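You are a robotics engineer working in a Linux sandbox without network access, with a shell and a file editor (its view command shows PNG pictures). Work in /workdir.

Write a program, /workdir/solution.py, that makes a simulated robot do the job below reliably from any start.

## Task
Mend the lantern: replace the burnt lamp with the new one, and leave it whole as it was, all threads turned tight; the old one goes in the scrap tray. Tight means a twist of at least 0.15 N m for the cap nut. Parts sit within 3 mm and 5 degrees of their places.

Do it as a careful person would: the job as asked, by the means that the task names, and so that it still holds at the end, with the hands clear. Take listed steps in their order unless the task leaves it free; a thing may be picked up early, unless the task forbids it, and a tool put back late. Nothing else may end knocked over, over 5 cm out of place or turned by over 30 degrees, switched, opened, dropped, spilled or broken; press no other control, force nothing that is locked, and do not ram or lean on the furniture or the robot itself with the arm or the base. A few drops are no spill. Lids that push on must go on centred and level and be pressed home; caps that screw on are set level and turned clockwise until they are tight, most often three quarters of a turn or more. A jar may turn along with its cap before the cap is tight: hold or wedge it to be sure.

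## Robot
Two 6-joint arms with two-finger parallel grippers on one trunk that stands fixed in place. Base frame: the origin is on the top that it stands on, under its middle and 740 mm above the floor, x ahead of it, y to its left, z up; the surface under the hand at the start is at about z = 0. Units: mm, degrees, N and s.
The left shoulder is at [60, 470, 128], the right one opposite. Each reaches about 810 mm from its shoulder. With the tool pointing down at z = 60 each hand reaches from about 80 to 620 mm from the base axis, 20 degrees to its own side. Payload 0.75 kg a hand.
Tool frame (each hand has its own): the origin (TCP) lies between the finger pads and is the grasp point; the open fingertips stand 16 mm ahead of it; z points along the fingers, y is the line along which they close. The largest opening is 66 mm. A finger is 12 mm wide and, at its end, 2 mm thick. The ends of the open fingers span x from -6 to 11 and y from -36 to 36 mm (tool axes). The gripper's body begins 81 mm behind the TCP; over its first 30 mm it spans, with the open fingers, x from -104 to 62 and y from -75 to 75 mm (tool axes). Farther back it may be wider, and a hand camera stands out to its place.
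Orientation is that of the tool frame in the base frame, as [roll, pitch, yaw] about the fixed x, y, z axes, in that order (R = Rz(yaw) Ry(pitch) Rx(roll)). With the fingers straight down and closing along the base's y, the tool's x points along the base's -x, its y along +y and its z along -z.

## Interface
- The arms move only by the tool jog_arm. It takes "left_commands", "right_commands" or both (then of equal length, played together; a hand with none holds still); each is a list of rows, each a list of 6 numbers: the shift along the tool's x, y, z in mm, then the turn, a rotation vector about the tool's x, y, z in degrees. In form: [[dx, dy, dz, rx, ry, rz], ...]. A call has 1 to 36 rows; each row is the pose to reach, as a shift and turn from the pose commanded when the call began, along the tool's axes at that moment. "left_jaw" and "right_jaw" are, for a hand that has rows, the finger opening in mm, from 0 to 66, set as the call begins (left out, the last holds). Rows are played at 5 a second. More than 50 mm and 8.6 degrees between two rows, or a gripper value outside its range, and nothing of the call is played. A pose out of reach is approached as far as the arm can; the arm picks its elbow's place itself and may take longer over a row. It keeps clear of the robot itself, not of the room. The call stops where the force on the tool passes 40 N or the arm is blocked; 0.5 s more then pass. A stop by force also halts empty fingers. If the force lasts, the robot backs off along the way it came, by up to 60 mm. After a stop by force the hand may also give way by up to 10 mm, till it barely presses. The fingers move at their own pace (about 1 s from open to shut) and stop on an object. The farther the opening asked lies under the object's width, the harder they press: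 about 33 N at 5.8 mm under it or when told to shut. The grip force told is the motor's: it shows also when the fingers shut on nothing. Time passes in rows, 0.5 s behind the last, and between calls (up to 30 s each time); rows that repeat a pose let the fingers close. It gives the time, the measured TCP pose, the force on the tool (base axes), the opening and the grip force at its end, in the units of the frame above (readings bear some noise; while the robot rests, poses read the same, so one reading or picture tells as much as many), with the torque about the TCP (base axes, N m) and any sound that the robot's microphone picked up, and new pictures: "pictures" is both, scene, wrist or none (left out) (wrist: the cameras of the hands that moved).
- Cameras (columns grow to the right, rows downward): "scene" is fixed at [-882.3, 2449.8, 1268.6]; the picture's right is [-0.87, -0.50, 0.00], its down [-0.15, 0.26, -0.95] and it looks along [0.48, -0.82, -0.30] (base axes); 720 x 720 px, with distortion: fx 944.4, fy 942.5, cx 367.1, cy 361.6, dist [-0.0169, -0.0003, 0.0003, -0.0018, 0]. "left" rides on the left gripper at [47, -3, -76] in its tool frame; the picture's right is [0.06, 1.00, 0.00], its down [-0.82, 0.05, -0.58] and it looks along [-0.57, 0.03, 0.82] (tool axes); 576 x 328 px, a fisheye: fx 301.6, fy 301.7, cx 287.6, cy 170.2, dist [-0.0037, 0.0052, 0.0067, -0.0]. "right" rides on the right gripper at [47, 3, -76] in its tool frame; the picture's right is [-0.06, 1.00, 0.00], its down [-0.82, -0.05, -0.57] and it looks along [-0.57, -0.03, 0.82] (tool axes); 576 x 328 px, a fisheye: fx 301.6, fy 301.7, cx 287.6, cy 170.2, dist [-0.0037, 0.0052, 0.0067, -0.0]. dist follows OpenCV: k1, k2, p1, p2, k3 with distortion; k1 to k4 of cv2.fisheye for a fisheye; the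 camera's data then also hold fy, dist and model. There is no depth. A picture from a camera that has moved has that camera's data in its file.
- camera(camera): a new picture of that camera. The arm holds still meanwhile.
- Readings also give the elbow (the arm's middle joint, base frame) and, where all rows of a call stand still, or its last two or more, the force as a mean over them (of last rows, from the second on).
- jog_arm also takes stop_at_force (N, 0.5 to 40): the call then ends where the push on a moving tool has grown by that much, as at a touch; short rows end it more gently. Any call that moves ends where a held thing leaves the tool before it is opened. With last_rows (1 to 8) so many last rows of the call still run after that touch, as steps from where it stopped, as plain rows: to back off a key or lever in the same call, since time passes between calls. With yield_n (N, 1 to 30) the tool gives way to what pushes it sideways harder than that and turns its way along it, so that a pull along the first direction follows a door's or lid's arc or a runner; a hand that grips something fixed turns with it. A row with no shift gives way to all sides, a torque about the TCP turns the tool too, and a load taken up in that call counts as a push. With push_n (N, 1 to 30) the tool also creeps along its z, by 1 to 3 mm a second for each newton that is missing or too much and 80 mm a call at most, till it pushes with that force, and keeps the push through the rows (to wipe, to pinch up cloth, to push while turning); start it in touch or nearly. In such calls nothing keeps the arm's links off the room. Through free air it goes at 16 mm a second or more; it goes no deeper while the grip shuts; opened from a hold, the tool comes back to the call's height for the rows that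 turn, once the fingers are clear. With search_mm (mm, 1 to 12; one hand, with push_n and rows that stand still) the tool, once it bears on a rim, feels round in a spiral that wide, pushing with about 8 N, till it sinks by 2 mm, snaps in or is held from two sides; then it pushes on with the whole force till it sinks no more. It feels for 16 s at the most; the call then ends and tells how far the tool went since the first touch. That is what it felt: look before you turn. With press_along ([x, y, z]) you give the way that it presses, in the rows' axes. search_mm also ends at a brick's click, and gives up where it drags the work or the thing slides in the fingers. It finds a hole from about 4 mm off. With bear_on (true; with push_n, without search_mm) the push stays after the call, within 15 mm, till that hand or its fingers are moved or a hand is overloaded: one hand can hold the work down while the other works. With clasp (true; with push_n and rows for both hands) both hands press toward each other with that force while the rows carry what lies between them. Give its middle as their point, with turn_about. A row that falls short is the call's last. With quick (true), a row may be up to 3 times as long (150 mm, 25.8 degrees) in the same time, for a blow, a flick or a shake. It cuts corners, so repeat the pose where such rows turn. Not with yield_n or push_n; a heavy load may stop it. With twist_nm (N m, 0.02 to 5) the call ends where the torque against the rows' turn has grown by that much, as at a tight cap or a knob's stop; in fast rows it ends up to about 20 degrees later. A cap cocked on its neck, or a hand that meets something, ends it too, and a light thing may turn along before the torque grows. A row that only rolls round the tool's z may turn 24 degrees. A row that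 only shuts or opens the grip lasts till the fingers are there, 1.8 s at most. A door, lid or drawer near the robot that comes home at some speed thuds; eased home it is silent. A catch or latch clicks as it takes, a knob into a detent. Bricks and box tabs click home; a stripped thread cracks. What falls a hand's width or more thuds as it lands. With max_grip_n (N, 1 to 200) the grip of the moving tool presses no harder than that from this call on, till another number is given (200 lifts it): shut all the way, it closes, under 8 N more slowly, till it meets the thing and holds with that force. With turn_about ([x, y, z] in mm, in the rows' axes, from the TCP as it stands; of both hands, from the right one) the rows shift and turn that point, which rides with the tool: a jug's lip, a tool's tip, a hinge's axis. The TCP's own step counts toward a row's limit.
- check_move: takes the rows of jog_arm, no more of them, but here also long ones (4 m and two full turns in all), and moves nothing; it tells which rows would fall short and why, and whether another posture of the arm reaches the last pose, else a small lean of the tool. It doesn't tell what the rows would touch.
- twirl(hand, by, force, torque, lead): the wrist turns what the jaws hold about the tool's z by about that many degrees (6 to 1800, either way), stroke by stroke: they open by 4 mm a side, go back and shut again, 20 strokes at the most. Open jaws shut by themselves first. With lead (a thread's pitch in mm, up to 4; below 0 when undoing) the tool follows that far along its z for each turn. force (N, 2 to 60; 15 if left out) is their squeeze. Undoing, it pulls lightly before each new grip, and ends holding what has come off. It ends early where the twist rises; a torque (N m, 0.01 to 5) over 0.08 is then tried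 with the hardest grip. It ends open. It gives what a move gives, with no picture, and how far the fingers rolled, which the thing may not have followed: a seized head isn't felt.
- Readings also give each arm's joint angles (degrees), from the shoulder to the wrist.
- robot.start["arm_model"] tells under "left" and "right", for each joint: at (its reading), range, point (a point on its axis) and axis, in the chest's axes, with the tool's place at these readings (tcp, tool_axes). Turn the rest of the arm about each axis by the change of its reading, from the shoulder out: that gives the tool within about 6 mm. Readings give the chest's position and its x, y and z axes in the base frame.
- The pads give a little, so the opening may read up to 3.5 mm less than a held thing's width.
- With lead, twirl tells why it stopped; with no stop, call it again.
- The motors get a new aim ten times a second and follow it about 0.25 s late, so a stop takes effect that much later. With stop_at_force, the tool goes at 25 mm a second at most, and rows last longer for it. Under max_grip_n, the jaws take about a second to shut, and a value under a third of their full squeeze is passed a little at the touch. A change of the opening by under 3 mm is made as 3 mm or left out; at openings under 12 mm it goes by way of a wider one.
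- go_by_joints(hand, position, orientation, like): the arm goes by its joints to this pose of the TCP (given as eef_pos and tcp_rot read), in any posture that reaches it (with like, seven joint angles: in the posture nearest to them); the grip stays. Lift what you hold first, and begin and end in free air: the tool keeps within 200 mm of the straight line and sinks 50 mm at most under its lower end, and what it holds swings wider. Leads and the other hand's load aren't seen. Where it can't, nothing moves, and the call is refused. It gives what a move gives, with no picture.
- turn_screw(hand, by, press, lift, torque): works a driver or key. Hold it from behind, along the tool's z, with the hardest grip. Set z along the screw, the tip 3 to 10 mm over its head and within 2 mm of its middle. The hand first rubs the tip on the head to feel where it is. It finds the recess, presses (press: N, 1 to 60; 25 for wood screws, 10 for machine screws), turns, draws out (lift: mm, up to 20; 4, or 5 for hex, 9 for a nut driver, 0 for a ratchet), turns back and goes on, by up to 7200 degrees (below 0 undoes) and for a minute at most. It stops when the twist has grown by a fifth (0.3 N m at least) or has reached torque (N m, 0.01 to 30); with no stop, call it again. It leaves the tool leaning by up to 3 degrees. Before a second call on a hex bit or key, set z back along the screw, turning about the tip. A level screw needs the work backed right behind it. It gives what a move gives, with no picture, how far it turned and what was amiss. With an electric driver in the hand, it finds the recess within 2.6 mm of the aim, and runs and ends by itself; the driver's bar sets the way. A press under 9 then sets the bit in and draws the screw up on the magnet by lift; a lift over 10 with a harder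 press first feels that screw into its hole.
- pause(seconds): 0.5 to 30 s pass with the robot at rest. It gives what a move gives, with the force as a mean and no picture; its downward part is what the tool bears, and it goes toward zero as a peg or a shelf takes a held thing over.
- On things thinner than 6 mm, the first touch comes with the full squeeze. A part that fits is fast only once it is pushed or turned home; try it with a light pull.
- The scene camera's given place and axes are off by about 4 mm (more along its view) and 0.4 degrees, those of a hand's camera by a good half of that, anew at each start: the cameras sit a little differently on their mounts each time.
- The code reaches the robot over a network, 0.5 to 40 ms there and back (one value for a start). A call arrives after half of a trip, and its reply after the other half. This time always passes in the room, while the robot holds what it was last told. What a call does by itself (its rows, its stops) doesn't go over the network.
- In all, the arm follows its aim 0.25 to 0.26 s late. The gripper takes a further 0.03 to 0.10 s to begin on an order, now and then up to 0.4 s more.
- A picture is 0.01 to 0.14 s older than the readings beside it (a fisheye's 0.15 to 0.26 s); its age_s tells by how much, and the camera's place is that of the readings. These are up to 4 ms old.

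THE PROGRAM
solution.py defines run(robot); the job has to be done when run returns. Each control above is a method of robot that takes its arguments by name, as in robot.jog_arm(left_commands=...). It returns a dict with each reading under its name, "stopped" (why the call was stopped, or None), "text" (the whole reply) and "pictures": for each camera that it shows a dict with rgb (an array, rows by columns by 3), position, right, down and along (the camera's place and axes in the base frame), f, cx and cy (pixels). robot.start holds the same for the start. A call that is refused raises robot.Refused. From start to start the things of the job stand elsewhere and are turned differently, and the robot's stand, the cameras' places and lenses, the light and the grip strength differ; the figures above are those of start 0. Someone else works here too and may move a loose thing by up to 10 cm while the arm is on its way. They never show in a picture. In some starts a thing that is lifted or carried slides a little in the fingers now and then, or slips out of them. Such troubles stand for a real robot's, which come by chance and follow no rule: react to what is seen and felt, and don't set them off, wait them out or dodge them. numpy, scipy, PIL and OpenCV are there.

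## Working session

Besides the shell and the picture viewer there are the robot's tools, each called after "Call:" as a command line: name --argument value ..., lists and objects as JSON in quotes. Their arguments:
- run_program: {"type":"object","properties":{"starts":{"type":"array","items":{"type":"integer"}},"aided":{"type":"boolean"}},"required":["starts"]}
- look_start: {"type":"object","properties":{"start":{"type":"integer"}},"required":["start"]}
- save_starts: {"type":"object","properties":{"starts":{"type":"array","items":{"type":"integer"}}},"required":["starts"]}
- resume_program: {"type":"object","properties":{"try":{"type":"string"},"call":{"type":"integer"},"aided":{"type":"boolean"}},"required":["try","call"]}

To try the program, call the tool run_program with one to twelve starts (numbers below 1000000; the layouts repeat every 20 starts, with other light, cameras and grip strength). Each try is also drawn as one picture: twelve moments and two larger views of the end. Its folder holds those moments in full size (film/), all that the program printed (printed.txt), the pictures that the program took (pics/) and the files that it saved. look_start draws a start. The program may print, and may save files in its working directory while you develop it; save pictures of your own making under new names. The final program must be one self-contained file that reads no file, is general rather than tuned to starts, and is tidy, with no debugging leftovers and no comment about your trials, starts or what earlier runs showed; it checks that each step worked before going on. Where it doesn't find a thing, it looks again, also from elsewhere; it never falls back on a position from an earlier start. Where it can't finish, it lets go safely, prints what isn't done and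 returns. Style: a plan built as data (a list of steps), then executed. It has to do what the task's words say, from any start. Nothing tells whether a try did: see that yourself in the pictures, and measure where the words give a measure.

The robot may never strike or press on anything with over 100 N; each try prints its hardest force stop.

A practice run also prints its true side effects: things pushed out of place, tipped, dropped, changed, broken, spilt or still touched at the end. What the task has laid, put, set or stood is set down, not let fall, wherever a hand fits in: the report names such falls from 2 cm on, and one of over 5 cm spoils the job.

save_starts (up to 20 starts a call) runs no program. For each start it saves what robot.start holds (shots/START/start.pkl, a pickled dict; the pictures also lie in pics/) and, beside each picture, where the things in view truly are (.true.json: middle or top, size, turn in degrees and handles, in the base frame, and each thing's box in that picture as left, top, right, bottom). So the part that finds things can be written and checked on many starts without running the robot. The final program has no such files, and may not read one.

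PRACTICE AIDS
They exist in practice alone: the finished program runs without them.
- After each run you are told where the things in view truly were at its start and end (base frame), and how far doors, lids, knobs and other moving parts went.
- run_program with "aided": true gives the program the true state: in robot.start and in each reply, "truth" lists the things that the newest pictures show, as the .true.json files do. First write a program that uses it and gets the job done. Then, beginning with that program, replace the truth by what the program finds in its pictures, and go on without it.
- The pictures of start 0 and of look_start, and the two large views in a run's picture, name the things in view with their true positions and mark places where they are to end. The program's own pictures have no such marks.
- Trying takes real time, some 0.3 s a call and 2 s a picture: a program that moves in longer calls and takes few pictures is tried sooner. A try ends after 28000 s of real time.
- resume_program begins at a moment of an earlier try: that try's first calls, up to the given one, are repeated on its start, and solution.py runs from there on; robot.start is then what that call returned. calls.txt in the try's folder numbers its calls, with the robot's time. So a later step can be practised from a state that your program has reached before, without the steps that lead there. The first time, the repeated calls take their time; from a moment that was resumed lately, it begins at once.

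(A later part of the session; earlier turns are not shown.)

```bash
cd /workdir && cat dev/p7_bench.py
```

```text
# ---------------------------------------------------------------- moving and looking over the bench

HEADING = -90.0  # the working hand's camera looks to the robot's right, where it can
WIDE, NEAR, CLOSE = (30, 30, 20, 12, 6, 3), (12, 6, 3), (8, 5, 3)  # pixels within which edges are sought, by round
SEEN = 0.35  # the share of a thing's outline that has to be found
LOOKOUTS = {"left": [(230, 80, 290, 0, 12), (230, 10, 290, -20, 20), (230, 190, 290, 0, 12), (150, 80, 290, 0, 12),
                     (320, 100, 290, -20, 20), (200, 130, 290, -40, 10)],
            "right": [(-30, -100, 260, 70, 22), (-90, -70, 260, 40, 22), (0, -170, 260, 90, 22),
                      (30, -130, 260, 100, 22)],
            "tray": [(-40, -150, 230, -90, 25), (-60, -80, 230, -130, 15), (20, -130, 230, -60, 25),
                     (-80, 0, 230, 180), (0, 200, 260, 0), (0, 150, 260, 90)]}
ROUNDS = {"left": [(-70, 0, 260, 0), (-100, -90, 185, 0), (-40, -60, 205, 70), (-90, 60, 175, 0), (-60, 115, 150, -60),
                   (80, 90, 200, -130), (0, 90, 230, -90)],
          "right": [(-20, -160, 225, 90, 5), (30, -135, 165, 110, 10), (-90, -80, 170, 50, 15), (0, -135, 140, 90, 30)]}
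RESTS = {"left": (-20, 230, 260, HEADING), "right": (-40, -500, 260, 30)}
SEARCH_SPOTS = [(x, y) for x in (-80, 120) for y in range(-200, 401, 150)]
SLIDES = [pose(), pose(turn=(0, 8, 0)), pose(turn=(0, -8, 0)), pose((0, 0, 4))]  # of a part between the pads


class Bench:
    """What is known of the things, and the moving and looking that keep it up to date."""

    def __init__(self, robot):
        self.arms = {side: Arm(robot, side) for side in ("left", "right")}
        self.arm, self.helper = self.arms.values()
        self.board, self.tray = Body("board", BOARD, np.eye(4)), Body("tray", TRAY)
        self.parts = make_parts()
        self.parts["new lamp"].place = HOLDER
        self.parts["burnt lamp"].is_fast = True
        self.base = self.parts["base"]
        self.held, self.grip = None, None  # the part that is carried, and its pose in the tool's frame
        self.misses = []  # poses of the tool in which the last tries to grip came to nothing
        self.is_helping = False

    # -- what is known

    def scene(self):
        if self.held:
            self.held.place = self.arm.tool @ self.grip
        return [body for body in (self.board, self.tray, *self.parts.values()) if body.place is not None]

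    def obstacles(self, *but):
        return points_of(body for body in self.scene() if body not in (self.held, *but))

    def seat_of(self, part):
        return upright(*self.base.place[:2, 3], yaw=yaw_of(self.base.place)) @ part.seat

    def off_seat(self, part):
        return part.place[:3, 3] - self.seat_of(part)[:3, 3]

    def is_on_lantern(self, part):
        return (part is not self.held and part.place is not None and length(self.off_seat(part)[:2]) < 12
                and tilt_of(part.place) < 30)

    def is_seated(self, part):
        if not self.is_on_lantern(part):
            return False
        turned = 0 if part.is_round else wrapped(yaw_of(part.place) - yaw_of(self.base.place), 180)
        return np.abs(self.off_seat(part)).max() < 2.7 and tilt_of(part.place) < 3 and abs(turned) < 4

    def forget(self, part):
        if part.place is not None:
            part.last_seen, part.place = part.middle[:2], None

    # -- moving

    def overhang(self, tool):
        """How far the hand or its load hangs below the TCP."""
        points = corners_of(hand_boxes(self.arm.opening), tool)
        if self.held:
            points = np.vstack([points, carry(tool @ self.grip, self.held.points)])
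        return tool[2, 3] - points[:, 2].min()

    def way_to(self, target):
        """Up, across over everything, and down."""
        top, start = self.obstacles()[:, 2].max() + 18, self.arm.tool
        if length(target[:2, 3] - start[:2, 3]) < 8 and length(step_between(start, target)[3:]) < 10:
            return [target]
        stops = [start, target]
        if max(map(tilt_of, stops)) < 160:
            stops.insert(1, self.arm.within_reach(pointing(*start[:3, 3], heading_of(start))))
        return [*(self.arm.at_least(tool, top + self.overhang(tool)) for tool in stops), target]

    def cross(self, target, **options):
        self.arm.travel(*self.way_to(target), **options)

    def rest(self, side):
        arm = self.arms[side]
        arm.travel(arm.at_least(arm.tool, 220), pointing(*RESTS[side]))

    def work_with(self, side):
        if self.arm.side != side:
            self.rest(self.arm.side)
            self.arm = self.arms[side]

    def rated(self, tools, drawback=0.0, heading=HEADING):
        """Pair each pose with its drawback: for being off the heading, leaning other than outward, having failed."""
        options = []
        for tool in tools:
            outward, lean = unit(tool[:2, 3] - self.arm.shoulder[:2]), tool[:2, 2]
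            if abs(tool[2, 1]) < 0.4 and tool[2, 2] < -0.3:
                askew = abs(wrapped(heading_of(tool) - heading)) / 30 + 5 * length(lean - outward * length(lean))
                failed = sum(np.abs(step_between(tool, miss)).max() < 8 for miss in self.misses)
                options.append((drawback + askew + 6 * failed, tool))
        return options

    def best_of(self, options, opening, *but):
        """Of rated poses of the tool, the best one that is in reach and leaves room round the hand, if any."""
        points, best, merit = self.obstacles(*but), None, -np.inf
        for drawback, tool in sorted(options, key=lambda option: option[0]):
            if 12 - drawback <= merit:
                break
            room = min(clearance(tool, opening, points), 12)
            if room > 0.5 and room - drawback > merit and self.arm.reaches(*self.way_to(tool), backed(tool, 42)):
                best, merit = tool, room - drawback
        return best

    def choose(self, options, opening, *but):
        best = self.best_of(options, opening, *but)
        if best is None:
            raise Trouble("the hand has no room there")
        return best

    # -- looking

    @staticmethod
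    def view_of(arm, picture):
        view = View(picture, arm.camera_belief()[0])
        view.hide_fingers(arm.mount, arm.opening, 3)
        return view

    def match(self, arm, view, doubts, sure=(), reaches=NEAR):
        """Fit the doubted bodies to the view. Gives each body's score, and what the view tells of the camera."""
        beliefs = {view: arm.camera_belief(), **{body: (body.place, doubt) for body, doubt in doubts.items()}}
        view.place = beliefs[view][0]
        scores, *lesson = fit(view, self.scene(), [*sure, *doubts], beliefs, reaches)
        return scores, lesson

    def measure(self, view, part, spreads, reaches=NEAR):
        """Fit one part to the view, however it is turned about its axis; gives its score."""
        if not part.is_round:
            self.match(self.arm, view, {part: part.doubt(*spreads)}, reaches=reaches)
            turn_to_holes(view, part)
            if part is self.held:
                self.grip = self.grip_in(view)
        return self.match(self.arm, view, {part: part.doubt(*spreads)}, reaches=reaches)[0][part]

    def look(self, doubts):
        """Take a picture and measure the doubted bodies in it. Gives the view and the bodies that it shows."""
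        view = self.view_of(self.arm, self.arm.picture())
        before = {body: body.place for body in doubts}
        scores, lesson = self.match(self.arm, view, doubts, [self.board])
        if scores[self.board] > 0.4:
            self.arm.learn(view.place, *lesson)
        seen = [body for body in doubts if scores[body] > SEEN]
        for body in set(doubts) - set(seen):
            body.place = before[body]
        return view, seen

    def grip_in(self, view):
        return self.arm.mount @ inverse(view.place) @ self.held.place

    def has_load(self):
        return self.arm.opening > self.held.width - 5

    def see_held(self):
        """Measure how the part sits in the fingers."""
        view, part, before = self.view_of(self.arm, self.arm.picture()), self.held, self.grip
        if not self.has_load():
            raise Trouble(f"the {part.name} has slipped out")
        best, grip = SEEN, before
        for slide in SLIDES:
            self.grip = pose(PADS) @ slide @ pose(-PADS) @ before
            self.scene()
            score = self.measure(view, part, (1.5, 1.5, 2.5, 3), CLOSE)
            if score > best:
                best, grip = score + 0.15, self.grip_in(view)
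            if score > 0.62:
                break
        self.grip = grip

    def inspect(self, part):
        """Look down on the part's seat and measure all that is on the lantern; tells whether the part is there."""
        x, y = part.seat[:2, 3]
        self.cross(pointing(x, y + 20, max(165, self.obstacles()[:, 2].max() + 30), HEADING), jaw=66)
        doubts = {other: other.doubt(1, 0.2, 0.2, 1) for other in self.parts.values() if self.is_on_lantern(other)}
        if part in doubts:
            doubts[part] = part.doubt(2, 3, 2, 2)
        seen = part in self.look(doubts)[1]
        if seen and part.is_fast and length(self.off_seat(part)) < 4 and tilt_of(part.place) < 4:
            part.place = self.seat_of(part)
        return seen

    def go_to_see(self, part, heading=HEADING):
        """Take a picture of the part from above, from a side where little hides it."""
        others, options = [body for body in self.scene() if body is not part], []
        points = carry(part.place, part.points[::7])
        for yaw in range(-180, 180, 45):
            for lean in (0, 30):
                tool = pointing(*part.middle[:2], 25, yaw, lean) @ pose((5 + part.radius / 2, 0, -140))
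                tool = self.arm.at_least(self.arm.within_reach(tool), points[:, 2].max() + 70)
                camera = tool @ self.arm.mount
                eye, (x, y, z) = camera[:3, 3], carry(inverse(camera), points).T
                shown = (cast(others, eye, unit(points - eye))[0] > length(points - eye) - 15) & (np.hypot(x, 1.7 * y) < z)
                options += self.rated([tool], 20 * (1 - shown.mean()) + lean / 15, heading)
        self.cross(self.choose(options, 66), jaw=66)
        return self.look({})[0]

    # -- finding

    def find_lantern(self, side):
        """Search for the lantern with one hand's camera, then learn that arm's errors on a round of it."""
        arm = self.arms[side]
        base = np.eye(4) if side == "left" else self.arm.base
        for lookout in LOOKOUTS[side]:
            arm.start_learning(base)
            arm.travel(arm.at_least(arm.tool, 250), pointing(*lookout), jaw=66)
            picture = arm.picture()
            for guess in lantern_guesses(self.view_of(arm, picture)):
                arm.start_learning(inverse(guess) @ base)
                if self.take_bearings(arm, picture, WIDE):
                    return self.go_round(arm)
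        arm.start_learning(base)
        raise Trouble("the lantern is not to be seen")

    def go_round(self, arm):
        for stop in ROUNDS[arm.side]:
            target = pointing(*stop)
            arm.travel(*(arm.at_least(tool, 205) for tool in (arm.tool, target)), target)
            if not self.take_bearings(arm, arm.picture(), WIDE[1:]) and len(arm.sightings) < 2:
                break
        if len(arm.sightings) < len(ROUNDS[arm.side]):
            raise Trouble("the pictures of the lantern do not agree")
        self.rest(arm.side)

    def take_bearings(self, arm, picture, reaches):
        """Learn the arm's errors from a picture of things whose places are known."""
        if len(arm.mount_sightings) < 3:
            sight_fingers(arm, picture)
        view = self.view_of(arm, picture)
        known = [self.board, *filter(self.is_on_lantern, self.parts.values())]
        scores, lesson = self.match(arm, view, {}, known, reaches)
        good = scores.pop(self.board) > 0.4 and max(scores.values()) > 0.5
        if good:
            arm.learn(view.place, *lesson)
        return good

    def find_tray(self):
        """Gives the view that shows it."""
        for lookout in LOOKOUTS["tray"]:
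            self.tray.place = None
            if not self.arm.reaches(*self.way_to(pointing(*lookout))):
                continue
            self.cross(pointing(*lookout))
            view, _ = self.look({})
            for self.tray.place in tray_guesses(view):
                scores, _ = self.match(self.arm, view, {self.tray: self.tray.doubt(15, 4, 4, 10)}, reaches=WIDE)
                if scores[self.tray] > 0.45:
                    return view
        self.tray.place = None
        raise Trouble("the scrap tray is not to be seen")

    def find(self, part):
        """Make sure of where the part is: look where it should be, else search for it."""
        if self.is_on_lantern(part):
            if self.inspect(part):
                return
        elif part.place is not None and self.measure(self.go_to_see(part), part, (4, 0.3, 0.5, 6)) > SEEN + 0.1:
            return
        self.forget(part)
        for guesses in self.search(part):
            if self.examine(part, guesses):
                return
        raise Trouble(f"the {part.name} is not to be seen")

    def search(self, part):
        """Go from lookout to lookout, and yield the poses that a lost part may have at each likely spot."""
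        seats = [raised(self.seat_of(part), gap) for gap in (0, THREAD, *(gap for gap, _ in part.entries))]
        yield from (places for places in (seats, [HOLDER]) if length(places[0][:2, 3] - part.last_seen) < 40)
        lookouts = [(length(part.last_seen - spot) + 110 * rank, pointing(*spot, 25, heading) @ pose((90, 0, -205)))
                    for spot in (part.last_seen, *SEARCH_SPOTS) for rank, heading in enumerate((HEADING, 0, 90))]
        tried = []
        for _, lookout in sorted(lookouts, key=lambda option: option[0]):
            lookout = self.arm.within_reach(lookout)
            if clearance(lookout, 66, self.obstacles()) < 10 or not self.arm.reaches(*self.way_to(lookout)):
                continue
            self.cross(lookout, jaw=66)
            for guesses in part_guesses(self.look({})[0], self.scene(), part):
                middle = carry(guesses[0], part.height / 2 * UP)
                if all(length(middle - other) > 20 for other in tried):
                    tried.append(middle)
                    yield guesses

    def examine(self, part, guesses):
        """Fit each guess to pictures from two sides; tells whether they bear one out."""
        merits, heading = np.array([0.1 * (tilt_of(guess) < 5) for guess in guesses]), HEADING
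        for count, (across, reaches) in enumerate(((8, WIDE[2:]), (2.5, NEAR)), 1):
            part.place = guesses[merits.argmax()]
            view = self.go_to_see(part, heading)
            heading = heading_of(self.arm.tool) + 90
            for index, part.place in enumerate(guesses):
                score, place = self.measure(view, part, (across, 0.5, 1, 10), reaches), part.place
                if 0.1 < score < 0.6:
                    leaning = self.measure(view, part, (across, 5, 8, 10), reaches) - 0.15
                    score, place = (leaning, part.place) if leaning > score else (score, place)
                merits[index], guesses[index] = merits[index] + score, place
            if merits.max() < count * (SEEN + 0.1):
                part.place = None
                return False
        part.place = guesses[merits.argmax()]
        return True
```

```bash
cd /workdir && cat dev/p8_hands.py
```

```text
# ---------------------------------------------------------------- handling the parts

GUARD = {"stop_at_force": 22.0}
STORE_SPOTS = [(x, y) for x in range(-70, 171, 30) for y in range(-230, 381, 30)]
SPARE, HANDOVER = (150, 90), (0, -175)  # spots of the mat for a change of grip, and of hands
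NUDGES = [(0, 0), (0, -0.7), (0, 0), (0.7, -0.3), (-0.7, -0.3), (0, 0.8), (0, -1.5), (1.1, 0.6), (-1.1, 0.6), (0, 1.8)]
REGRIPS = 5
STROKE = 165.0  # the wrist rolls this far to either side
TIGHT, TIGHT_ENOUGH = 0.28, 0.18  # N m over the twist of a running nut


class Hands(Bench):
    """The left arm does the work; the right one holds the lantern down while the lamp is pulled."""

    @property
    def slant(self):
        """The angle between the fingers and the held part's axis."""
        return 180 - tilt_of(self.grip)

    def grips(self, part, heading=HEADING):
        """Rated poses of the tool that hold the part."""
        place = part.place
        if part.is_round and tilt_of(place) < 30:
            place = place @ upright(yaw=-yaw_of(place))
        options = self.rated([place @ grip for grip in part.top_grips()], 0, heading)
        for slant in (25, 35, 45, 55, 80, 90, 110, 135):
            options += self.rated([place @ grip for grip in part.side_grips(slant)], 20 + abs(slant - 45) / 5)
        return options

    def approach(self, part, heading=HEADING, roll=None):
        """Bring the open fingers round the part, after a last look from close by."""
        arm, jaw = self.arm, min(66, part.width + 11)
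        target = self.choose(self.grips(part, heading), part.width + 6, part)
        hold = inverse(part.place) @ target
        if not self.is_on_lantern(part):
            self.misses.append(target)
        self.cross(backed(target, 42), jaw=jaw)
        if not self.is_on_lantern(part) and not self.look({part: part.doubt(3, 0.2, 0.5, 5)})[1]:
            raise Trouble(f"the {part.name} has been moved")
        target = part.place @ hold
        if roll is not None:
            arm.roll_to(roll)
            target = pointing(*target[:3, 3], heading_of(arm.tool))
        arm.travel(backed(target, 22), pace=12)
        arm.settle(backed(target, 22), across=1.5, along=3)
        arm.travel(target, pace=5, **GUARD)
        arm.settle(target, across=0.7)

    def close_on(self, part):
        self.arm.grip(0)
        if not part.width - 3.5 < self.arm.opening < part.width + 2:
            raise Trouble(f"the fingers missed the {part.name}")

    def let_go(self):
        self.arm.relax()
        self.scene()
        self.held = None
        if self.arm.is_gripping:
            self.arm.grip(min(66, self.arm.opening + 11))
        self.arm.in_free_air()

    def leave(self):
        self.let_go()
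        above = raised(self.arm.tool, 30)
        self.arm.travel(above if self.arm.reaches(above) else self.arm.within_reach(above), pace=10)

    def carry_off(self, part):
        """Draw the gripped part straight up till it is free; if it is stuck, let it down again."""
        arm, before = self.arm, self.arm.tool
        self.held, self.grip, self.misses = part, inverse(before) @ part.place, []
        arm.travel(raised(before, 10 + max(gap for gap, _ in part.entries)), pace=5)
        if arm.upward_force < -12 and length(part.middle[:2]) < 60:
            arm.travel(before, pace=3)
            self.let_go()
            part.is_fast = "lamp" in part.name
            raise Trouble(f"the {part.name} is stuck")
        self.see_held()

    def pick(self, part):
        if self.is_on_rod(part):
            self.unscrew(part)
        elif part.is_fast:
            self.pull_out(part)
        else:
            if part.middle[1] < 0 and self.best_of(self.grips(part), part.width + 6, part) is None:
                self.pass_on(part)
            self.lift(part)

    def lift(self, part):
        self.approach(part)
        self.close_on(part)
        self.carry_off(part)

    def pass_on(self, part):
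        """The helper puts a part that has fallen to its side where the left hand can take it."""
        self.work_with("right")
        self.find(part)
        self.lift(part)
        self.store()
        self.work_with("left")
        self.find(part)

    def fetch(self, part):
        """Get the part into the hand, straight by its top; one that has fallen over is stood up first."""
        for _ in range(REGRIPS):
            self.find(part)
            self.pick(part)
            if self.slant < 15:
                return
            self.store()
        raise Trouble(f"the {part.name} does not stand up")

    def placings(self, place, step, drawback=0.0):
        """Rated poses of the tool that put the held part at this place, turned about its axis by such steps."""
        return self.rated([place @ upright(yaw=yaw) @ inverse(self.grip) for yaw in range(0, 360, step)], drawback)

    def set_down(self, tool):
        """Carry the part to where this pose of the tool sets it down, and leave it there."""
        place = tool @ self.grip
        self.cross(raised(tool, 25))
        self.see_held()
        tool = place @ inverse(self.grip)
        self.arm.travel(raised(tool, 8), raised(tool, -3), pace=4)
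        self.leave()

    def store(self):
        """Set the held part on a free spot of the mat: upright, or else lying with its top toward the arm."""
        part, points, options = self.held, self.obstacles(), []
        home = HANDOVER if self.arm is self.helper else SPARE if self.slant > 15 else part.store
        spots = sorted([home, *STORE_SPOTS], key=lambda spot: length(np.subtract(spot, home)))
        taken = points[points[:, 2] > MAT + 1, :2]
        free = [spot for spot in spots if length(taken - spot).min() > max(part.radius, part.height / 2) + 10]
        for rank, spot in enumerate(free[:12]):
            x, y = spot - self.arms["left"].shoulder[:2]
            outward = np.degrees(np.arctan2(y, x))
            cramped = home is not part.store and clearance(pointing(*spot, MAT + 18, outward, 45), 40, points) < 3
            rest = np.eye(4) if self.slant < 65 else part.lying(outward + 180)
            options += self.placings(upright(*spot, MAT) @ rest, 15, 3 * np.sqrt(rank) + 20 * cramped)
        tool = self.choose(options, min(66, self.arm.opening + 11))
        place = tool @ self.grip
        self.set_down(tool)
        part.place = upright(*(part.place - place)[:2, 3]) @ place

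    def over_tray(self):
        """The pose of the tool that lays the held lamp on the floor of the tray."""
        lamp, options = self.held, []
        for lean in (-60, -50, -40, 0, 20, 40, 50, 60, 70):
            for yaw in range(-180, 180, 15):
                place = pointing(0, 0, 0, yaw, lean) @ self.grip
                underside = np.r_[carry(place, 0.58 * lamp.height * UP)[:2], carry(place, lamp.points)[:, 2].min()]
                place = pose(carry(self.tray.place, TRAY_FLOOR * UP) - underside) @ place
                steepness = max(0, abs(tilt_of(place) - 90) - 45)
                options += self.rated([place @ inverse(self.grip)], abs(abs(lean) - 52) / 10 + steepness / 3)
        return self.choose(options, 33)

    def insert(self):
        """Lower the held part onto its seat. At each entry it is lined up in the air and dipped in."""
        arm, part = self.arm, self.held
        goal = self.choose(self.placings(self.seat_of(part), 15 if part.is_round else 180), arm.opening + 5) @ self.grip
        self.cross(raised(goal @ inverse(self.grip), part.entries[0][0] + 14))
        for gap, name in part.entries:
            aside = np.clip(self.off_seat(self.parts[name])[:2], -1, 1)
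            for nudge in NUDGES:
                self.see_held()
                entry = upright(*(aside + nudge), gap) @ goal @ inverse(self.grip)
                if arm.dip_through(entry, self.grip[:3, 3]):
                    break
                arm.travel(raised(entry, 6), pace=5)
            else:
                raise Trouble(f"the {part.name} does not go onto the {name}")
        rest = raised(entry, THREAD - gap if part.shapes is NUT else -gap)
        arm.travel(raised(rest, -2), pace=4, **GUARD)
        if arm.tool[2, 3] > rest[2, 3] + 5.5:
            raise Trouble(f"the {part.name} does not go down")

    # -- the nuts

    def turns_up(self, nut):
        """By how many turns, at least, the nut stands over its seat."""
        return np.clip(self.off_seat(nut)[2] - 1.3, 0, THREAD)

    def is_on_rod(self, part):
        return part.shapes is NUT and self.is_on_lantern(part) and length(self.off_seat(part)[:2]) < 5

    def regrip(self, nut, roll):
        arm = self.arm
        self.let_go()
        arm.roll_to(roll)
        arm.settle(pointing(*carry(nut.place, nut.hold * UP), heading_of(arm.tool)), across=0.8)
        self.close_on(nut)

    def unscrew(self, nut):
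        arm, seat = self.arm, self.seat_of(nut)
        turns = self.turns_up(nut)
        nut.place = upright(*carry(nut.place, 18 * UP)[:2], seat[2, 3] + turns)
        self.approach(nut, roll=-STROKE)
        self.close_on(nut)
        while True:
            arm.roll_to(STROKE)
            turns += 2 * STROKE / 360
            nut.place[2, 3] = seat[2, 3] + min(turns, THREAD)
            before = arm.tool
            if turns > THREAD + 0.25 and arm.tug():
                nut.place = arm.tool @ inverse(before) @ nut.place
                return self.carry_off(nut)
            if turns > THREAD + 2.5:
                raise Trouble(f"the {nut.name} does not come off")
            self.regrip(nut, -STROKE)

    def run_down(self, nut, turns):
        """Turn the gripped nut clockwise, at last in short steps, till it is tight; gives the twist that it took."""
        arm, seat = self.arm, self.seat_of(nut)
        running, twist, slips = [0.05], 0.0, 0
        arm.press(-4 * UP)
        anchor = arm.tool[:2, 3]
        while twist < TIGHT and turns > -2.5:
            nut.place = raised(seat, max(turns, 0))
            slipping = length(arm.tool[:2, 3] - anchor) > 1.5
            slips += slipping
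            if slips > 2:
                break
            if slipping or arm.command[5] < 1 - STROKE:
                self.regrip(nut, STROKE)
                arm.press(-4 * UP)
                anchor = arm.tool[:2, 3]
            step = min(4 if twist > 0.07 else max(14, (turns - 0.3) * 360), arm.command[5] + STROKE)
            reply = arm.roll_to(arm.command[5] - step, **({"twist_nm": 0.2} if step > 14 else {}))
            turns = 0 if reply["stopped"] else turns - step / 360
            felt = arm.twist - np.median(running)
            if felt < 0.07 and twist < 0.12:
                running.append(arm.twist)
                twist, anchor = felt, arm.tool[:2, 3]
            else:
                twist = max(twist, felt)
        return twist

    # -- the lamps

    def hold_lantern(self):
        """The helper takes the lower ring by its near sleeve."""
        helper = self.helper
        self.rest("left")
        self.is_helping = True
        helper.travel(pointing(0, -200, 200, 90, 30), pointing(0, -130, 135, 90, 30), jaw=66)
        self.take_bearings(helper, helper.picture(), NEAR)
        target = self.base.place @ pointing(0, -54, 81, 90, 50)
        helper.travel(backed(target, 55), backed(target, 30), jaw=30)
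        self.take_bearings(helper, helper.picture(), NEAR)
        helper.travel(target, pace=8)
        helper.settle(target, across=1.2, along=2)
        helper.grip(0)
        if not 10 < helper.opening < 16:
            raise Trouble("the right hand missed the lantern")

    def release_lantern(self):
        helper = self.helper
        helper.relax()
        helper.grip(30)
        helper.in_free_air()
        if length(helper.tool[:2, 3]) < 100:
            helper.travel(backed(helper.tool, 50), pace=15)
        helper.travel(pointing(0, -200, 200, 90, 30))
        self.rest("right")
        self.is_helping = False

    def pull_out(self, lamp):
        arm = self.arm
        self.hold_lantern()
        self.approach(lamp, heading=45)
        self.close_on(lamp)
        self.helper.press((0, 13, -20))
        before, step, arm.heard = arm.tool, arm.lift_by(20) / 20, ""
        for _ in range(10):
            arm.ease_to(arm.command + 2.5 * step)
            if "pop" in arm.heard or (arm.tool[2, 3] > before[2, 3] + 8 and arm.upward_force > -7.5):
                break
        else:
            raise Trouble(f"the {lamp.name} does not come out")
        self.held, self.grip, lamp.is_fast = lamp, inverse(before) @ lamp.place, False
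        arm.in_free_air()
        arm.travel(raised(before, 25), pace=6)
        self.release_lantern()
        self.see_held()

    def push_home(self, lamp):
        arm = self.arm
        for force in range(6, 37, 5):
            arm.press(-force * UP)
            if "snap" in arm.heard:
                break
        else:
            arm.relax()
            if arm.tug():
                raise Trouble(f"the {lamp.name} does not snap in")
        lamp.is_fast = True
```

```bash
cd /workdir && cat dev/p9_job.py; cat dev/dry_fall.py
```

```text
# ---------------------------------------------------------------- the job


class Job(Hands):
    """The steps of the plan. Each begins by looking, so it can be tried again, and ends by checking."""

    def make_room(self):
        self.helper.travel(pointing(250, -420, 280))

    def take_off(self, name):
        part = self.parts[name]
        for _ in range(REGRIPS):
            self.find(part)
            if tilt_of(part.place) < 5 and part.place[2, 3] < MAT + 3:
                return
            self.pick(part)
            self.store()
        raise Trouble(f"the {name} does not stand on the mat")

    def is_scrapped(self, lamp):
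        return filled_share(self.find_tray(), self.tray) > 0.03 and not lamp.is_fast

    def scrap(self, name):
        lamp = self.parts[name]
        if self.is_scrapped(lamp):
            return
        self.find(lamp)
        if np.abs(carry(inverse(self.tray.place), lamp.middle)).max() < 45:
            return
        self.pick(lamp)
        self.cross(raised(self.over_tray(), 25))
        if not self.look({self.tray: self.tray.doubt(2, 0.5, 0.5, 1)})[1]:
            self.find_tray()
        self.set_down(self.over_tray())
        self.forget(lamp)
        if not self.is_scrapped(lamp):
            raise Trouble(f"the {name} is not to be seen in the tray")

    def push_in(self, name):
        lamp = self.parts[name]
        if not lamp.is_fast:
            self.inspect(lamp)
            self.fetch(lamp)
            self.arm.heard = ""
            self.insert()
            self.push_home(lamp)
            self.leave()
        lamp.place = self.seat_of(lamp)
        if not self.inspect(lamp) or not self.is_seated(lamp):
            raise Trouble(f"the {name} does not sit right")

    def put_on(self, name):
        part = self.parts[name]
        if self.inspect(part) and self.is_seated(part):
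            return
        self.fetch(part)
        self.insert()
        self.arm.press(-6 * UP)
        self.leave()
        if not self.inspect(part) or not self.is_seated(part):
            raise Trouble(f"the {name} does not sit right")

    def screw_on(self, name):
        nut = self.parts[name]
        if self.inspect(nut) and self.is_on_rod(nut):
            turns = self.turns_up(nut)
            self.approach(nut, roll=STROKE)
            self.close_on(nut)
        else:
            self.fetch(nut)
            self.insert()
            self.held, turns = None, THREAD
        twist = self.run_down(nut, turns)
        self.leave()
        if not self.inspect(nut) or twist < TIGHT_ENOUGH:
            raise Trouble(f"the {name} is not tight")
        if self.turns_up(nut) > 2:
            self.take_off(name)
            raise Trouble(f"the {name} jammed before it was down")

    def recover(self):
        """After a step that went wrong: put down what is still held, and get the hands clear."""
        if not self.arm.sightings:
            return
        self.arm.relax()
        if self.is_helping:
            self.release_lantern()
        part = self.held
        if part and self.has_load():
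            self.scene()
            self.carry_off(part)
            self.store()
        else:
            self.leave()
            if part:
                self.forget(part)
        self.work_with("left")

    def stand_back(self):
        self.recover()
        if self.arm.sightings:
            self.rest("left")


PLAN = [
    ("make room for the left hand", Job.make_room),
    ("find the lantern", Job.find_lantern, "left"),
    ("show it to the right hand", Job.find_lantern, "right"),
    ("find the scrap tray", Job.find_tray),
    ("take the left nut off", Job.take_off, "left nut"),
    ("take the right nut off", Job.take_off, "right nut"),
    ("take the hood off", Job.take_off, "hood"),
    ("take the upper ring off", Job.take_off, "upper ring"),
    ("take the tube out", Job.take_off, "tube"),
    ("lay the burnt lamp in the scrap tray", Job.scrap, "burnt lamp"),
    ("push the new lamp in", Job.push_in, "new lamp"),
    ("put the tube back", Job.put_on, "tube"),
    ("put the upper ring back", Job.put_on, "upper ring"),
    ("put the hood back", Job.put_on, "hood"),
    ("screw the left nut tight", Job.screw_on, "left nut"),
    ("screw the right nut tight", Job.screw_on, "right nut"),
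    ("see that the burnt lamp is still in the tray", Job.scrap, "burnt lamp"),
    ("take the hand clear", Job.rest, "left"),
]
ATTEMPTS = 5


def carry_out(job, robot, text, action, *arguments):
    """Try one step of the plan till it has worked; tells whether it has."""
    for attempt in range(ATTEMPTS):
        try:
            if attempt:
                job.recover()
            action(job, *arguments)
            return True
        except (Trouble, robot.Refused, np.linalg.LinAlgError, cv2.error) as trouble:
            print(f"{text}: {trouble}")
    return False


def run(robot):
    job = Job(robot)
    for number, step in enumerate(PLAN):
        if not carry_out(job, robot, *step):
            carry_out(job, robot, "let go safely", Job.stand_back)
            print("Not done:", "; ".join(text for text, *_ in PLAN[number:]))
            return
    print("The lantern is mended.")
# python3 dev/dry.py dev/dry_fall.py : can fallen parts be fetched?
if tray[1]==-260:
    rng=np.random.default_rng(int(sys.argv[2])); job=Job(R); job.make_room(); job.find_lantern('left'); job.find_tray(); order=['new lamp','tube','upper ring','hood','left nut','right nut']; ok=0; job.rest('left'); Q0=job.arm.joints; job.find_lantern('right'); Q1=job.helper.joints
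    for trial in range(45):
        name=['new lamp','tube','left nut'][trial%3]; p=job.parts[name]; job.held=None; job.misses=[]; job.parts['burnt lamp'].place=None
        for n in order: q=job.parts[n]; q.place=q.seat if order.index(n)<order.index(name) else upright(*q.store,MAT)
        while 1:
            xy=rng.uniform((-100,-170),(215,420)); b=rng.uniform(0,360); p.place=upright(*xy,MAT)@(p.lying(b) if trial%5 else np.eye(4))
            o=job.obstacles(p)[:,:2]; P=carry(p.place,p.points[::5])[:,:2]
            if length(o[:,None]-P).min()>3 and length(xy)>75 and all(length(xy-q.place[:2,3])>q.radius for q in job.parts.values() if q is not p and q.place is not None): break
        out.clear(); job.arm=job.arms['left']; job.arm.joints=job.arm.command=Q0; job.helper.joints=job.helper.command=Q1
        try: job.fetch(p); ok+=1
        except Trouble as e: print(name,xy.round(),round(b) if trial%5 else 'up',e,out[-2:],job.arm.side,job.arm.joints.round(),p.place[:3,3].round())
    print(ok,'of 45')
```

```bash
cd /workdir && cat dev/p3_arm.py; cat dev/dry.py
```

```text
# ---------------------------------------------------------------- the arm

JOINTS = [0, 1, 3, 4, 5, 6]
STIFFNESS = np.radians([76.0, 290.0, 205.0, 14.0, 23.0, 6.0])  # N m per degree, against a load
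FELT_STIFFNESS = np.radians([40.0, 112.0, 115.0, 12.0, 43.0, 8.0])  # as the readings show it in free air
FRICTION_LAG = np.array([0.19, 0.68, 0.42, 0.18, 0.2, 0.15])  # degrees by which a moving joint trails
STATION, OFFSETS, MOUNT, FLEX = slice(0, 6), slice(6, 12), slice(12, 18), slice(18, 21)
ERROR_MEAN = np.r_[np.zeros(18), 0.0, -0.18, 0.0]
ERROR_SPREAD = np.r_[30, 30, 2, 0.5, 0.5, 10, 0.1, 1.5, 1.5, 5, 2, 1.5, 2.0, 2.0, 3.0, 0.18, 0.18, 0.2,
                     0.04, 0.08, 0.08]
VIEW_NOISE = np.array([0.2, 0.2, 0.2, 0.06, 0.06, 0.06])


class Trouble(Exception):
    """A step did not work."""


def adjoint(matrix):
    """Maps a small step at a pose to the same step at that pose times the matrix."""
    back = matrix[:3, :3].T
    result = np.kron(np.eye(2), back)
    result[:3, 3:] = back @ np.radians(np.cross(np.eye(3), matrix[:3, 3])).T
    return result


class Arm:
    """One arm. Poses are true ones in the board's frame: its errors are learnt from its pictures."""

    def __init__(self, robot, side):
        self.robot, self.side = robot, side
        model = robot.start["arm_model"][side]
        chest = np.array(robot.start["chest position"])
        self.home = np.array(model["at"])[JOINTS]
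        self.limits = np.array(model["range"])[JOINTS]
        self.pivots = np.array(model["point"])[JOINTS] + chest
        self.axes = unit(np.array(model["axis"])[JOINTS])
        self.home_pose = self.pose_in(robot.start)
        picture = robot.start["pictures"][side]
        camera = pose(picture["position"], turn_of(np.c_[picture["right"], picture["down"], picture["along"]]))
        self.given_mount = inverse(self.home_pose) @ camera
        self.foot = upright(*self.pivots[0, :2])
        self.reply, self.joints, self.command, self.heard = robot.start, self.home, self.home, ""
        self.start_learning(np.eye(4))

    # -- kinematics

    def pose_in(self, reply):
        turn = Rotation.from_euler("xyz", reply[self.side + "_tcp_rot"], degrees=True)
        return pose(reply[self.side + "_eef_pos"], turn.as_rotvec(degrees=True))

    def chain(self, joints):
        """The tool's pose, its step for a degree of each joint, and the joints' axes and pivots."""
        link, axes, pivots = np.eye(4), np.empty((6, 3)), np.empty((6, 3))
        for index, angle in enumerate(joints - self.home):
            axes[index], pivots[index] = link[:3, :3] @ self.axes[index], carry(link, self.pivots[index])
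            turn = pose(turn=self.axes[index] * angle)
            turn[:3, 3] = self.pivots[index] - turn[:3, :3] @ self.pivots[index]
            link = link @ turn
        tool = link @ self.home_pose
        slopes = np.c_[np.radians(np.cross(axes, tool[:3, 3] - pivots)) @ tool[:3, :3], axes @ tool[:3, :3]].T
        return tool, slopes, axes, pivots

    def own_load(self, joints):
        """Rough torques of the links' weight on the three joints that bend under it."""
        tool, _, axes, pivots = self.chain(joints)
        ends = np.vstack([pivots[[1, 2, 4]], tool[:3, 3]])
        middles = (ends[:-1] + ends[1:]) / 2
        load = np.zeros((6, 3))
        for k, joint in enumerate((1, 2, 4)):
            load[joint, k] = np.cross(middles[k:] - ends[k], -0.0087 * UP).sum(0) @ axes[joint]
        return load

    def true_chain(self, joints, load=None):
        load = self.own_load(joints) if load is None else load
        tool, slopes, _, _ = self.chain(joints + self.errors[OFFSETS] + load @ self.errors[FLEX])
        return self.base @ tool, slopes

    @property
    def base(self):
        return stepped(self.given_station, self.errors[STATION]) @ inverse(self.foot)

    @property
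    def shoulder(self):
        return carry(self.base, self.pivots[1])

    @property
    def mount(self):
        return stepped(self.given_mount, self.errors[MOUNT])

    @property
    def tool(self):
        return self.true_chain(self.joints)[0]

    @property
    def opening(self):
        return self.reply[self.side + "_grip_width"]

    @property
    def is_gripping(self):
        return self.reply[self.side + "_finger_force"] > 4

    @property
    def upward_force(self):
        return self.reply[self.side + "_contact_force"][2]

    @property
    def twist(self):
        return self.reply[self.side + "_torque"][2]

    def solve(self, target, joints, chain=None):
        """Joint readings near the given ones that reach the target, or None."""
        for _ in range(40):
            tool, slopes = (chain or self.true_chain)(joints)[:2]
            change = np.linalg.solve(slopes.T @ slopes + 1e-6 * np.eye(6), slopes.T @ step_between(tool, target))
            joints = joints + change * min(1, 20 / max(np.abs(change).max(), 1e-9))
            if np.abs(change).max() < 0.003:
                return joints
        return None

    # -- learning the errors

    def start_learning(self, base):
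        """Forget all that was learnt, and begin from this guess at the pose of the robot's base."""
        self.given_station = base @ self.foot
        self.errors, self.doubt = ERROR_MEAN.copy(), np.diag(ERROR_SPREAD ** 2)
        self.sightings, self.mount_sightings = [], []

    def camera_model(self, joints, load):
        tool, slopes = self.true_chain(joints, load)
        camera = tool @ self.mount
        by_joints = adjoint(self.mount) @ slopes
        by_station = adjoint(inverse(self.base @ self.foot) @ camera)
        return camera, np.c_[by_station, by_joints, np.eye(6), by_joints @ load]

    def camera_belief(self):
        camera, slopes = self.camera_model(self.joints, self.own_load(self.joints))
        return camera, slopes @ self.doubt @ slopes.T + np.diag(VIEW_NOISE ** 2)

    def learn(self, camera, weight, pull):
        """Add what a picture tells of the camera's pose (a quadratic round that pose) and fit anew."""
        soften = np.linalg.inv(np.eye(6) + weight * VIEW_NOISE ** 2)
        self.sightings.append((self.joints, self.own_load(self.joints), camera, soften @ weight, soften @ pull))
        self.refit()

    def refit(self):
        for _ in range(3 if len(self.sightings) < 10 else 1):
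            total = np.diag(ERROR_SPREAD ** -2.0)
            push = total @ (ERROR_MEAN - self.errors)
            for joints, load, camera, weight, pull in self.sightings:
                expected, slopes = self.camera_model(joints, load)
                force = pull + weight @ step_between(expected, camera)
                trust = 1 / (1 + force @ np.linalg.solve(weight + 0.01 * np.eye(6), force) / 40)
                trust = trust if len(self.sightings) > 7 else 1
                total += trust * slopes.T @ weight @ slopes
                push += trust * slopes.T @ force
            for mount, weight in self.mount_sightings:
                total[MOUNT, MOUNT] += weight
                push[MOUNT] += weight @ step_between(self.mount, mount)
            self.doubt = np.linalg.inv(total)
            self.errors = self.errors + self.doubt @ push

    # -- moving

    def take(self, reply):
        self.reply = reply
        self.heard += str(reply.get("heard", ""))
        rough = np.array(reply[self.side + "_joint angles"])[JOINTS]
        fine = self.solve(self.pose_in(reply), rough, self.chain)
        self.joints = rough if fine is None or np.abs(fine - rough).max() > 1 else fine
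        return reply

    def felt_lag(self):
        """How far each joint's command lies ahead of it, reckoned from the motors' torque."""
        _, _, axes, pivots = self.chain(self.joints)
        force = self.reply.get(self.side + "_mean force", self.reply[self.side + "_contact_force"])
        torques = np.r_[np.cross(axes[:3], pivots[4] - pivots[:3]) @ force / 1000,
                        axes[3:] @ self.reply[self.side + "_torque"]]
        return -torques / FELT_STIFFNESS

    def rows_for(self, commands):
        origin = self.chain(self.command)[0]
        return {self.side + "_commands": [step_between(origin, self.chain(c)[0]).tolist() for c in commands]}

    def play(self, commands, jaw=None, **options):
        """Send a row for each set of joint commands."""
        for first in range(0, len(commands), 36):
            batch = commands[first:first + 36]
            arguments = self.rows_for(batch)
            if jaw is not None:
                arguments[self.side + "_jaw"] = float(jaw)
            reply = self.take(self.robot.jog_arm(**arguments, **options))
            self.command = batch[-1]
            if reply["stopped"] or "out of reach" in reply["text"]:
                self.command = self.joints
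                if "torque grew" in reply["text"]:
                    break
                raise Trouble(f"the {self.side} arm stopped: {reply['stopped'] or 'out of reach'}")
        return reply

    def in_free_air(self):
        """With nothing touched, no command can lie farther off than friction allows."""
        lag = self.command - self.joints
        lag = lag + np.array([0, 0.25, 0.25, 0, 0.25, 0]) * (self.felt_lag() - lag)
        self.command = self.joints + np.clip(lag, -1.2 * FRICTION_LAG, 1.2 * FRICTION_LAG)

    def route(self, targets, pace):
        """Joint readings along straight lines through the targets, eased at both ends of each."""
        joints, path = self.joints, []
        for target in targets:
            start = self.true_chain(joints)[0]
            lean = Rotation.align_vectors([target[:3, 2]], [start[:3, 2]])[0].as_rotvec(degrees=True)
            shift = target[:3, 3] - start[:3, 3]
            unrolled = pose(target[:3, 3], lean) @ pose(turn=turn_of(start))
            end = self.solve(unrolled, joints)
            if end is None:
                raise Trouble("a place is out of the arm's reach")
            sense = np.sign(self.axes[5] @ self.home_pose[:3, 2])
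            roll = sense * (wrapped(end[5] + sense * step_between(unrolled, target)[5]) - end[5])
            count = int(np.ceil(1.3 * max(length(shift) / pace, (length(lean) + abs(roll)) / 7.0, 0.1)))
            for share in np.arange(1, count + 1) / count:
                share -= 0.3 * np.sin(2 * np.pi * share) / (2 * np.pi)
                between = pose(start[:3, 3] + share * shift, share * lean) @ pose(turn=turn_of(start))
                joints = self.solve(between @ upright(yaw=share * roll), joints)
                if joints is None or np.any(joints < self.limits[:, 0]) or np.any(joints > self.limits[:, 1]):
                    raise Trouble("a way is out of the arm's reach")
                path.append(joints)
        return path

    def within_reach(self, tool):
        """The pose, drawn toward the shoulder if it lies too far out."""
        span = 0.965 * length(np.diff(self.pivots[[1, 2, 4]], axis=0)).sum()
        wrist = carry(tool @ inverse(self.home_pose), self.pivots[4]) - self.shoulder
        excess = length(wrist[:2]) - np.sqrt(span ** 2 - wrist[2] ** 2)
        return upright(*-unit(wrist[:2]) * max(0, excess)) @ tool

    def at_least(self, tool, height):
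        return tool if tool[2, 3] >= height else self.within_reach(raised(tool, height - tool[2, 3]))

    def reaches(self, *targets):
        """Whether the arm can go through these poses, clear of itself and with its wrist bent."""
        try:
            path = np.array(self.route(targets, 150.0))
        except Trouble:
            return False
        if path[:, 4].min() < min(10, self.joints[4] - 3) or abs(path[-1, 5]) > 168:
            return False
        return "fall short" not in self.robot.check_move(**self.rows_for(path[::-(1 + len(path) // 30)][::-1]))["text"]

    def led(self, path):
        """Commands that run ahead of the path by each joint's lag."""
        moves = np.diff([self.joints] + path, axis=0)
        return [joints + FRICTION_LAG * np.clip(move / 0.08, -1, 1) for joints, move in zip(path, moves)]

    def travel(self, *targets, pace=35.0, **options):
        path = self.route(targets, pace)
        commands = self.led(path)
        reply = self.play(commands + [commands[-1], path[-1]], **options)
        self.in_free_air()
        return reply

    def settle(self, target, across, along=1.2, tip=(0, 0, 0)):
        """Close in on a pose in free air, as judged at the tip. The big joints stick, so the wrist takes the last bit."""
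        weights, tip = np.array([1, 1, 1, 0.7, 0.7, 1]), pose(tip)
        for leeway in 1 + np.linspace(0, 1, 12) ** 2:
            tool, slopes = self.true_chain(self.joints)
            error, slopes = step_between(tool @ tip, target @ tip), adjoint(tip) @ slopes
            if max(length(error[:2]) / across, abs(error[2]) / along, length(error[3:]) / (0.5 + across)) < leeway:
                break
            change = np.linalg.solve(slopes, error)
            used = np.abs(change) >= np.array([0.12, 0.25, 0.1 * along, 0, 0, 0])
            for _ in range(2):
                change[:] = 0
                change[used] = np.linalg.lstsq(slopes[:, used] * weights[:, None], error * weights, rcond=None)[0]
                used[2] |= abs((error - slopes @ change)[2]) > 0.7 * along
            goal = self.joints + change
            push = goal + FRICTION_LAG * np.clip(change / 0.03, -1, 1)
            self.play([push, push, push, goal])
            self.in_free_air()

    def ease_to(self, command, rows=2):
        """Take the commands, rather than the tool, steadily to new values."""
        step = step_between(self.chain(self.command)[0], self.chain(command)[0])
        rows = max(rows, 1 + int(length(step[:3]) / 15 + length(step[3:]) / 4))
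        return self.play(list(np.linspace(self.command, command, rows + 1)[1:]))

    def press(self, force):
        """Let the commands run so far ahead that the tool presses with this force."""
        tool, slopes = self.true_chain(self.joints)
        torques = np.degrees(np.asarray(force, float) @ tool[:3, :3] @ slopes[:3]) / 1000
        return self.ease_to(self.joints + torques / STIFFNESS, 3)

    def relax(self):
        self.press((0, 0, 0))

    def lift_by(self, height):
        """The change of the joints that takes the tool straight up."""
        return self.route([raised(self.tool, height)], 100.0)[-1] - self.joints

    def tug(self):
        """Pull lightly on what is gripped; tells whether it comes along."""
        height = self.tool[2, 3]
        self.ease_to(self.command + self.lift_by(10))
        return self.tool[2, 3] > height + 3.5 and self.upward_force > -7.5

    def swung(self, joints, height):
        """The joints after the shoulder alone has raised the tool by this much."""
        tool, slopes = self.true_chain(joints)
        return joints + np.eye(6)[1] * height / (tool[2, :3] @ slopes[:3, 1])

    def dip_through(self, entry, tip):
        """Line up over this pose, then pass it by the shoulder alone, so that the tool does not stray sideways."""
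        self.travel(raised(entry, 4), pace=5)
        self.settle(self.true_chain(self.swung(self.route([entry], 100.0)[-1], 2.5))[0], across=0.4, tip=tip)
        command = self.command.copy()
        command[1] = self.swung(self.joints, -8)[1] + 0.75 * FRICTION_LAG[1]
        self.play([*np.linspace(self.command, command, 6)[1:], command])
        return self.tool[2, 3] < entry[2, 3] - 2.5

    def roll_to(self, angle, **options):
        count = 1 + int(abs(angle - self.command[5]) / 23)
        angles = np.linspace(self.command[5], angle, count + 1)[1:]
        return self.play([np.r_[self.command[:5], a] for a in angles], **options)

    def grip(self, jaw):
        self.play([self.command] * 3, jaw=jaw)

    def picture(self):
        self.play([self.command])
        return self.robot.camera(camera=self.side)["pictures"][self.side]


def pointing(x, y, z, yaw=0.0, lean=0.0):
    """The tool's pose with the fingers down, or leaning toward where its camera looks (along x at yaw 0)."""
    return upright(x, y, z, yaw) @ pose(turn=(0, 180 - lean, 0))


def heading_of(tool):
    return np.degrees(np.arctan2(-tool[0, 1], tool[1, 1]))
# kinematic dry run: no pictures, no physics. catches coding and reach errors
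import glob,pickle,sys,time
exec(''.join(open(f).read() for f in sorted(glob.glob('/workdir/dev/p[1-9]_*.py'))))
np.set_printoptions(precision=1,suppress=True,linewidth=200)
class R:
    class Refused(Exception): pass
    check_move=staticmethod(lambda **k:{'text':''})
for start,L,tray in ((0,(290,110),(-142,-157,10,-8)),(3,(290,60),(-25,-260,14,0)),(3,(290,60),(-25,-355,14,0)),(1,(290,110),(30,-175,14,0))):
    R.start=pickle.load(open(f'/workdir/shots/{start}/start.pkl','rb')); N=[0,0.,0]; J=[None]; rolled=[0]
    def play(self,cs,jaw=None,**o):
        last=self.chain(self.command)[0]
        for c in cs:
            T=self.chain(c)[0]; d=step_between(last,T); last=T
            assert length(d[:3])<50 and (length(d[3:])<8.6 or (length(d[:5])<.3 and abs(d[5])<24)),d
        rolled[0]+=max(0,self.command[5]-cs[-1][5])*(self.opening<22)
        self.joints=self.command=cs[-1]; self.reply=dict(self.reply,text='pop snap',left_torque=[0,0,.05+max(0,rolled[0]-2150)*.01]); N[0]+=1; N[1]+=.5+.2*len(cs)
        self.heard='pop snap'
        if jaw is not None: self.reply[self.side+'_grip_width']=jaw or 13; self.reply[self.side+'_finger_force']=0
        return self.reply
    Arm.play=play; Arm.press=lambda s,f: play(s,[s.joints])
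    def picture(s): N[2]+=1; return R.start['pictures'][s.side]
    Arm.picture=picture; sight_fingers=lambda *a:0; Arm.learn=lambda s,*a:s.sightings.append(0)
    Arm.settle=lambda s,T,**k: play(s,[s.solve(T,s.joints)])
    def match(self,arm,view,doubts,sure=(),reaches=0): J[0]=self; self.scene(); return {b:1 for b in [*doubts,*sure]},(0,0)
    Job.match=match
    def close_on(self,part): self.arm.grip(part.width); self.arm.reply['left_finger_force']=30
    filled_share=lambda *a:1; turn_to_holes=lambda *a:0
    Job.close_on=close_on
    if not hasattr(Job,'_i'):
        Job._i=Job.insert; Job._c=Job.choose
    def insert(self): rolled[0]=0; self._i(); self.arm.travel(raised(self.arm.tool,2))
    def choose(self,o,op,*but): T=self._c(o,op,*but); out.append('%.0f/%.0f/%.0f'%(heading_of(T),180-tilt_of(T),clearance(T,op,self.obstacles(*but)))); return T
    Job.insert=insert; Job.choose=choose; out=[]
    lantern_guesses=lambda v:[upright(*L) if J[0] is None else np.eye(4)]; tray_guesses=lambda v:[upright(*tray)]
    if len(sys.argv)>1: exec(open(sys.argv[1]).read()); continue
    t=time.time(); run(R); print(start,N,round(time.time()-t),' '.join(out))
```

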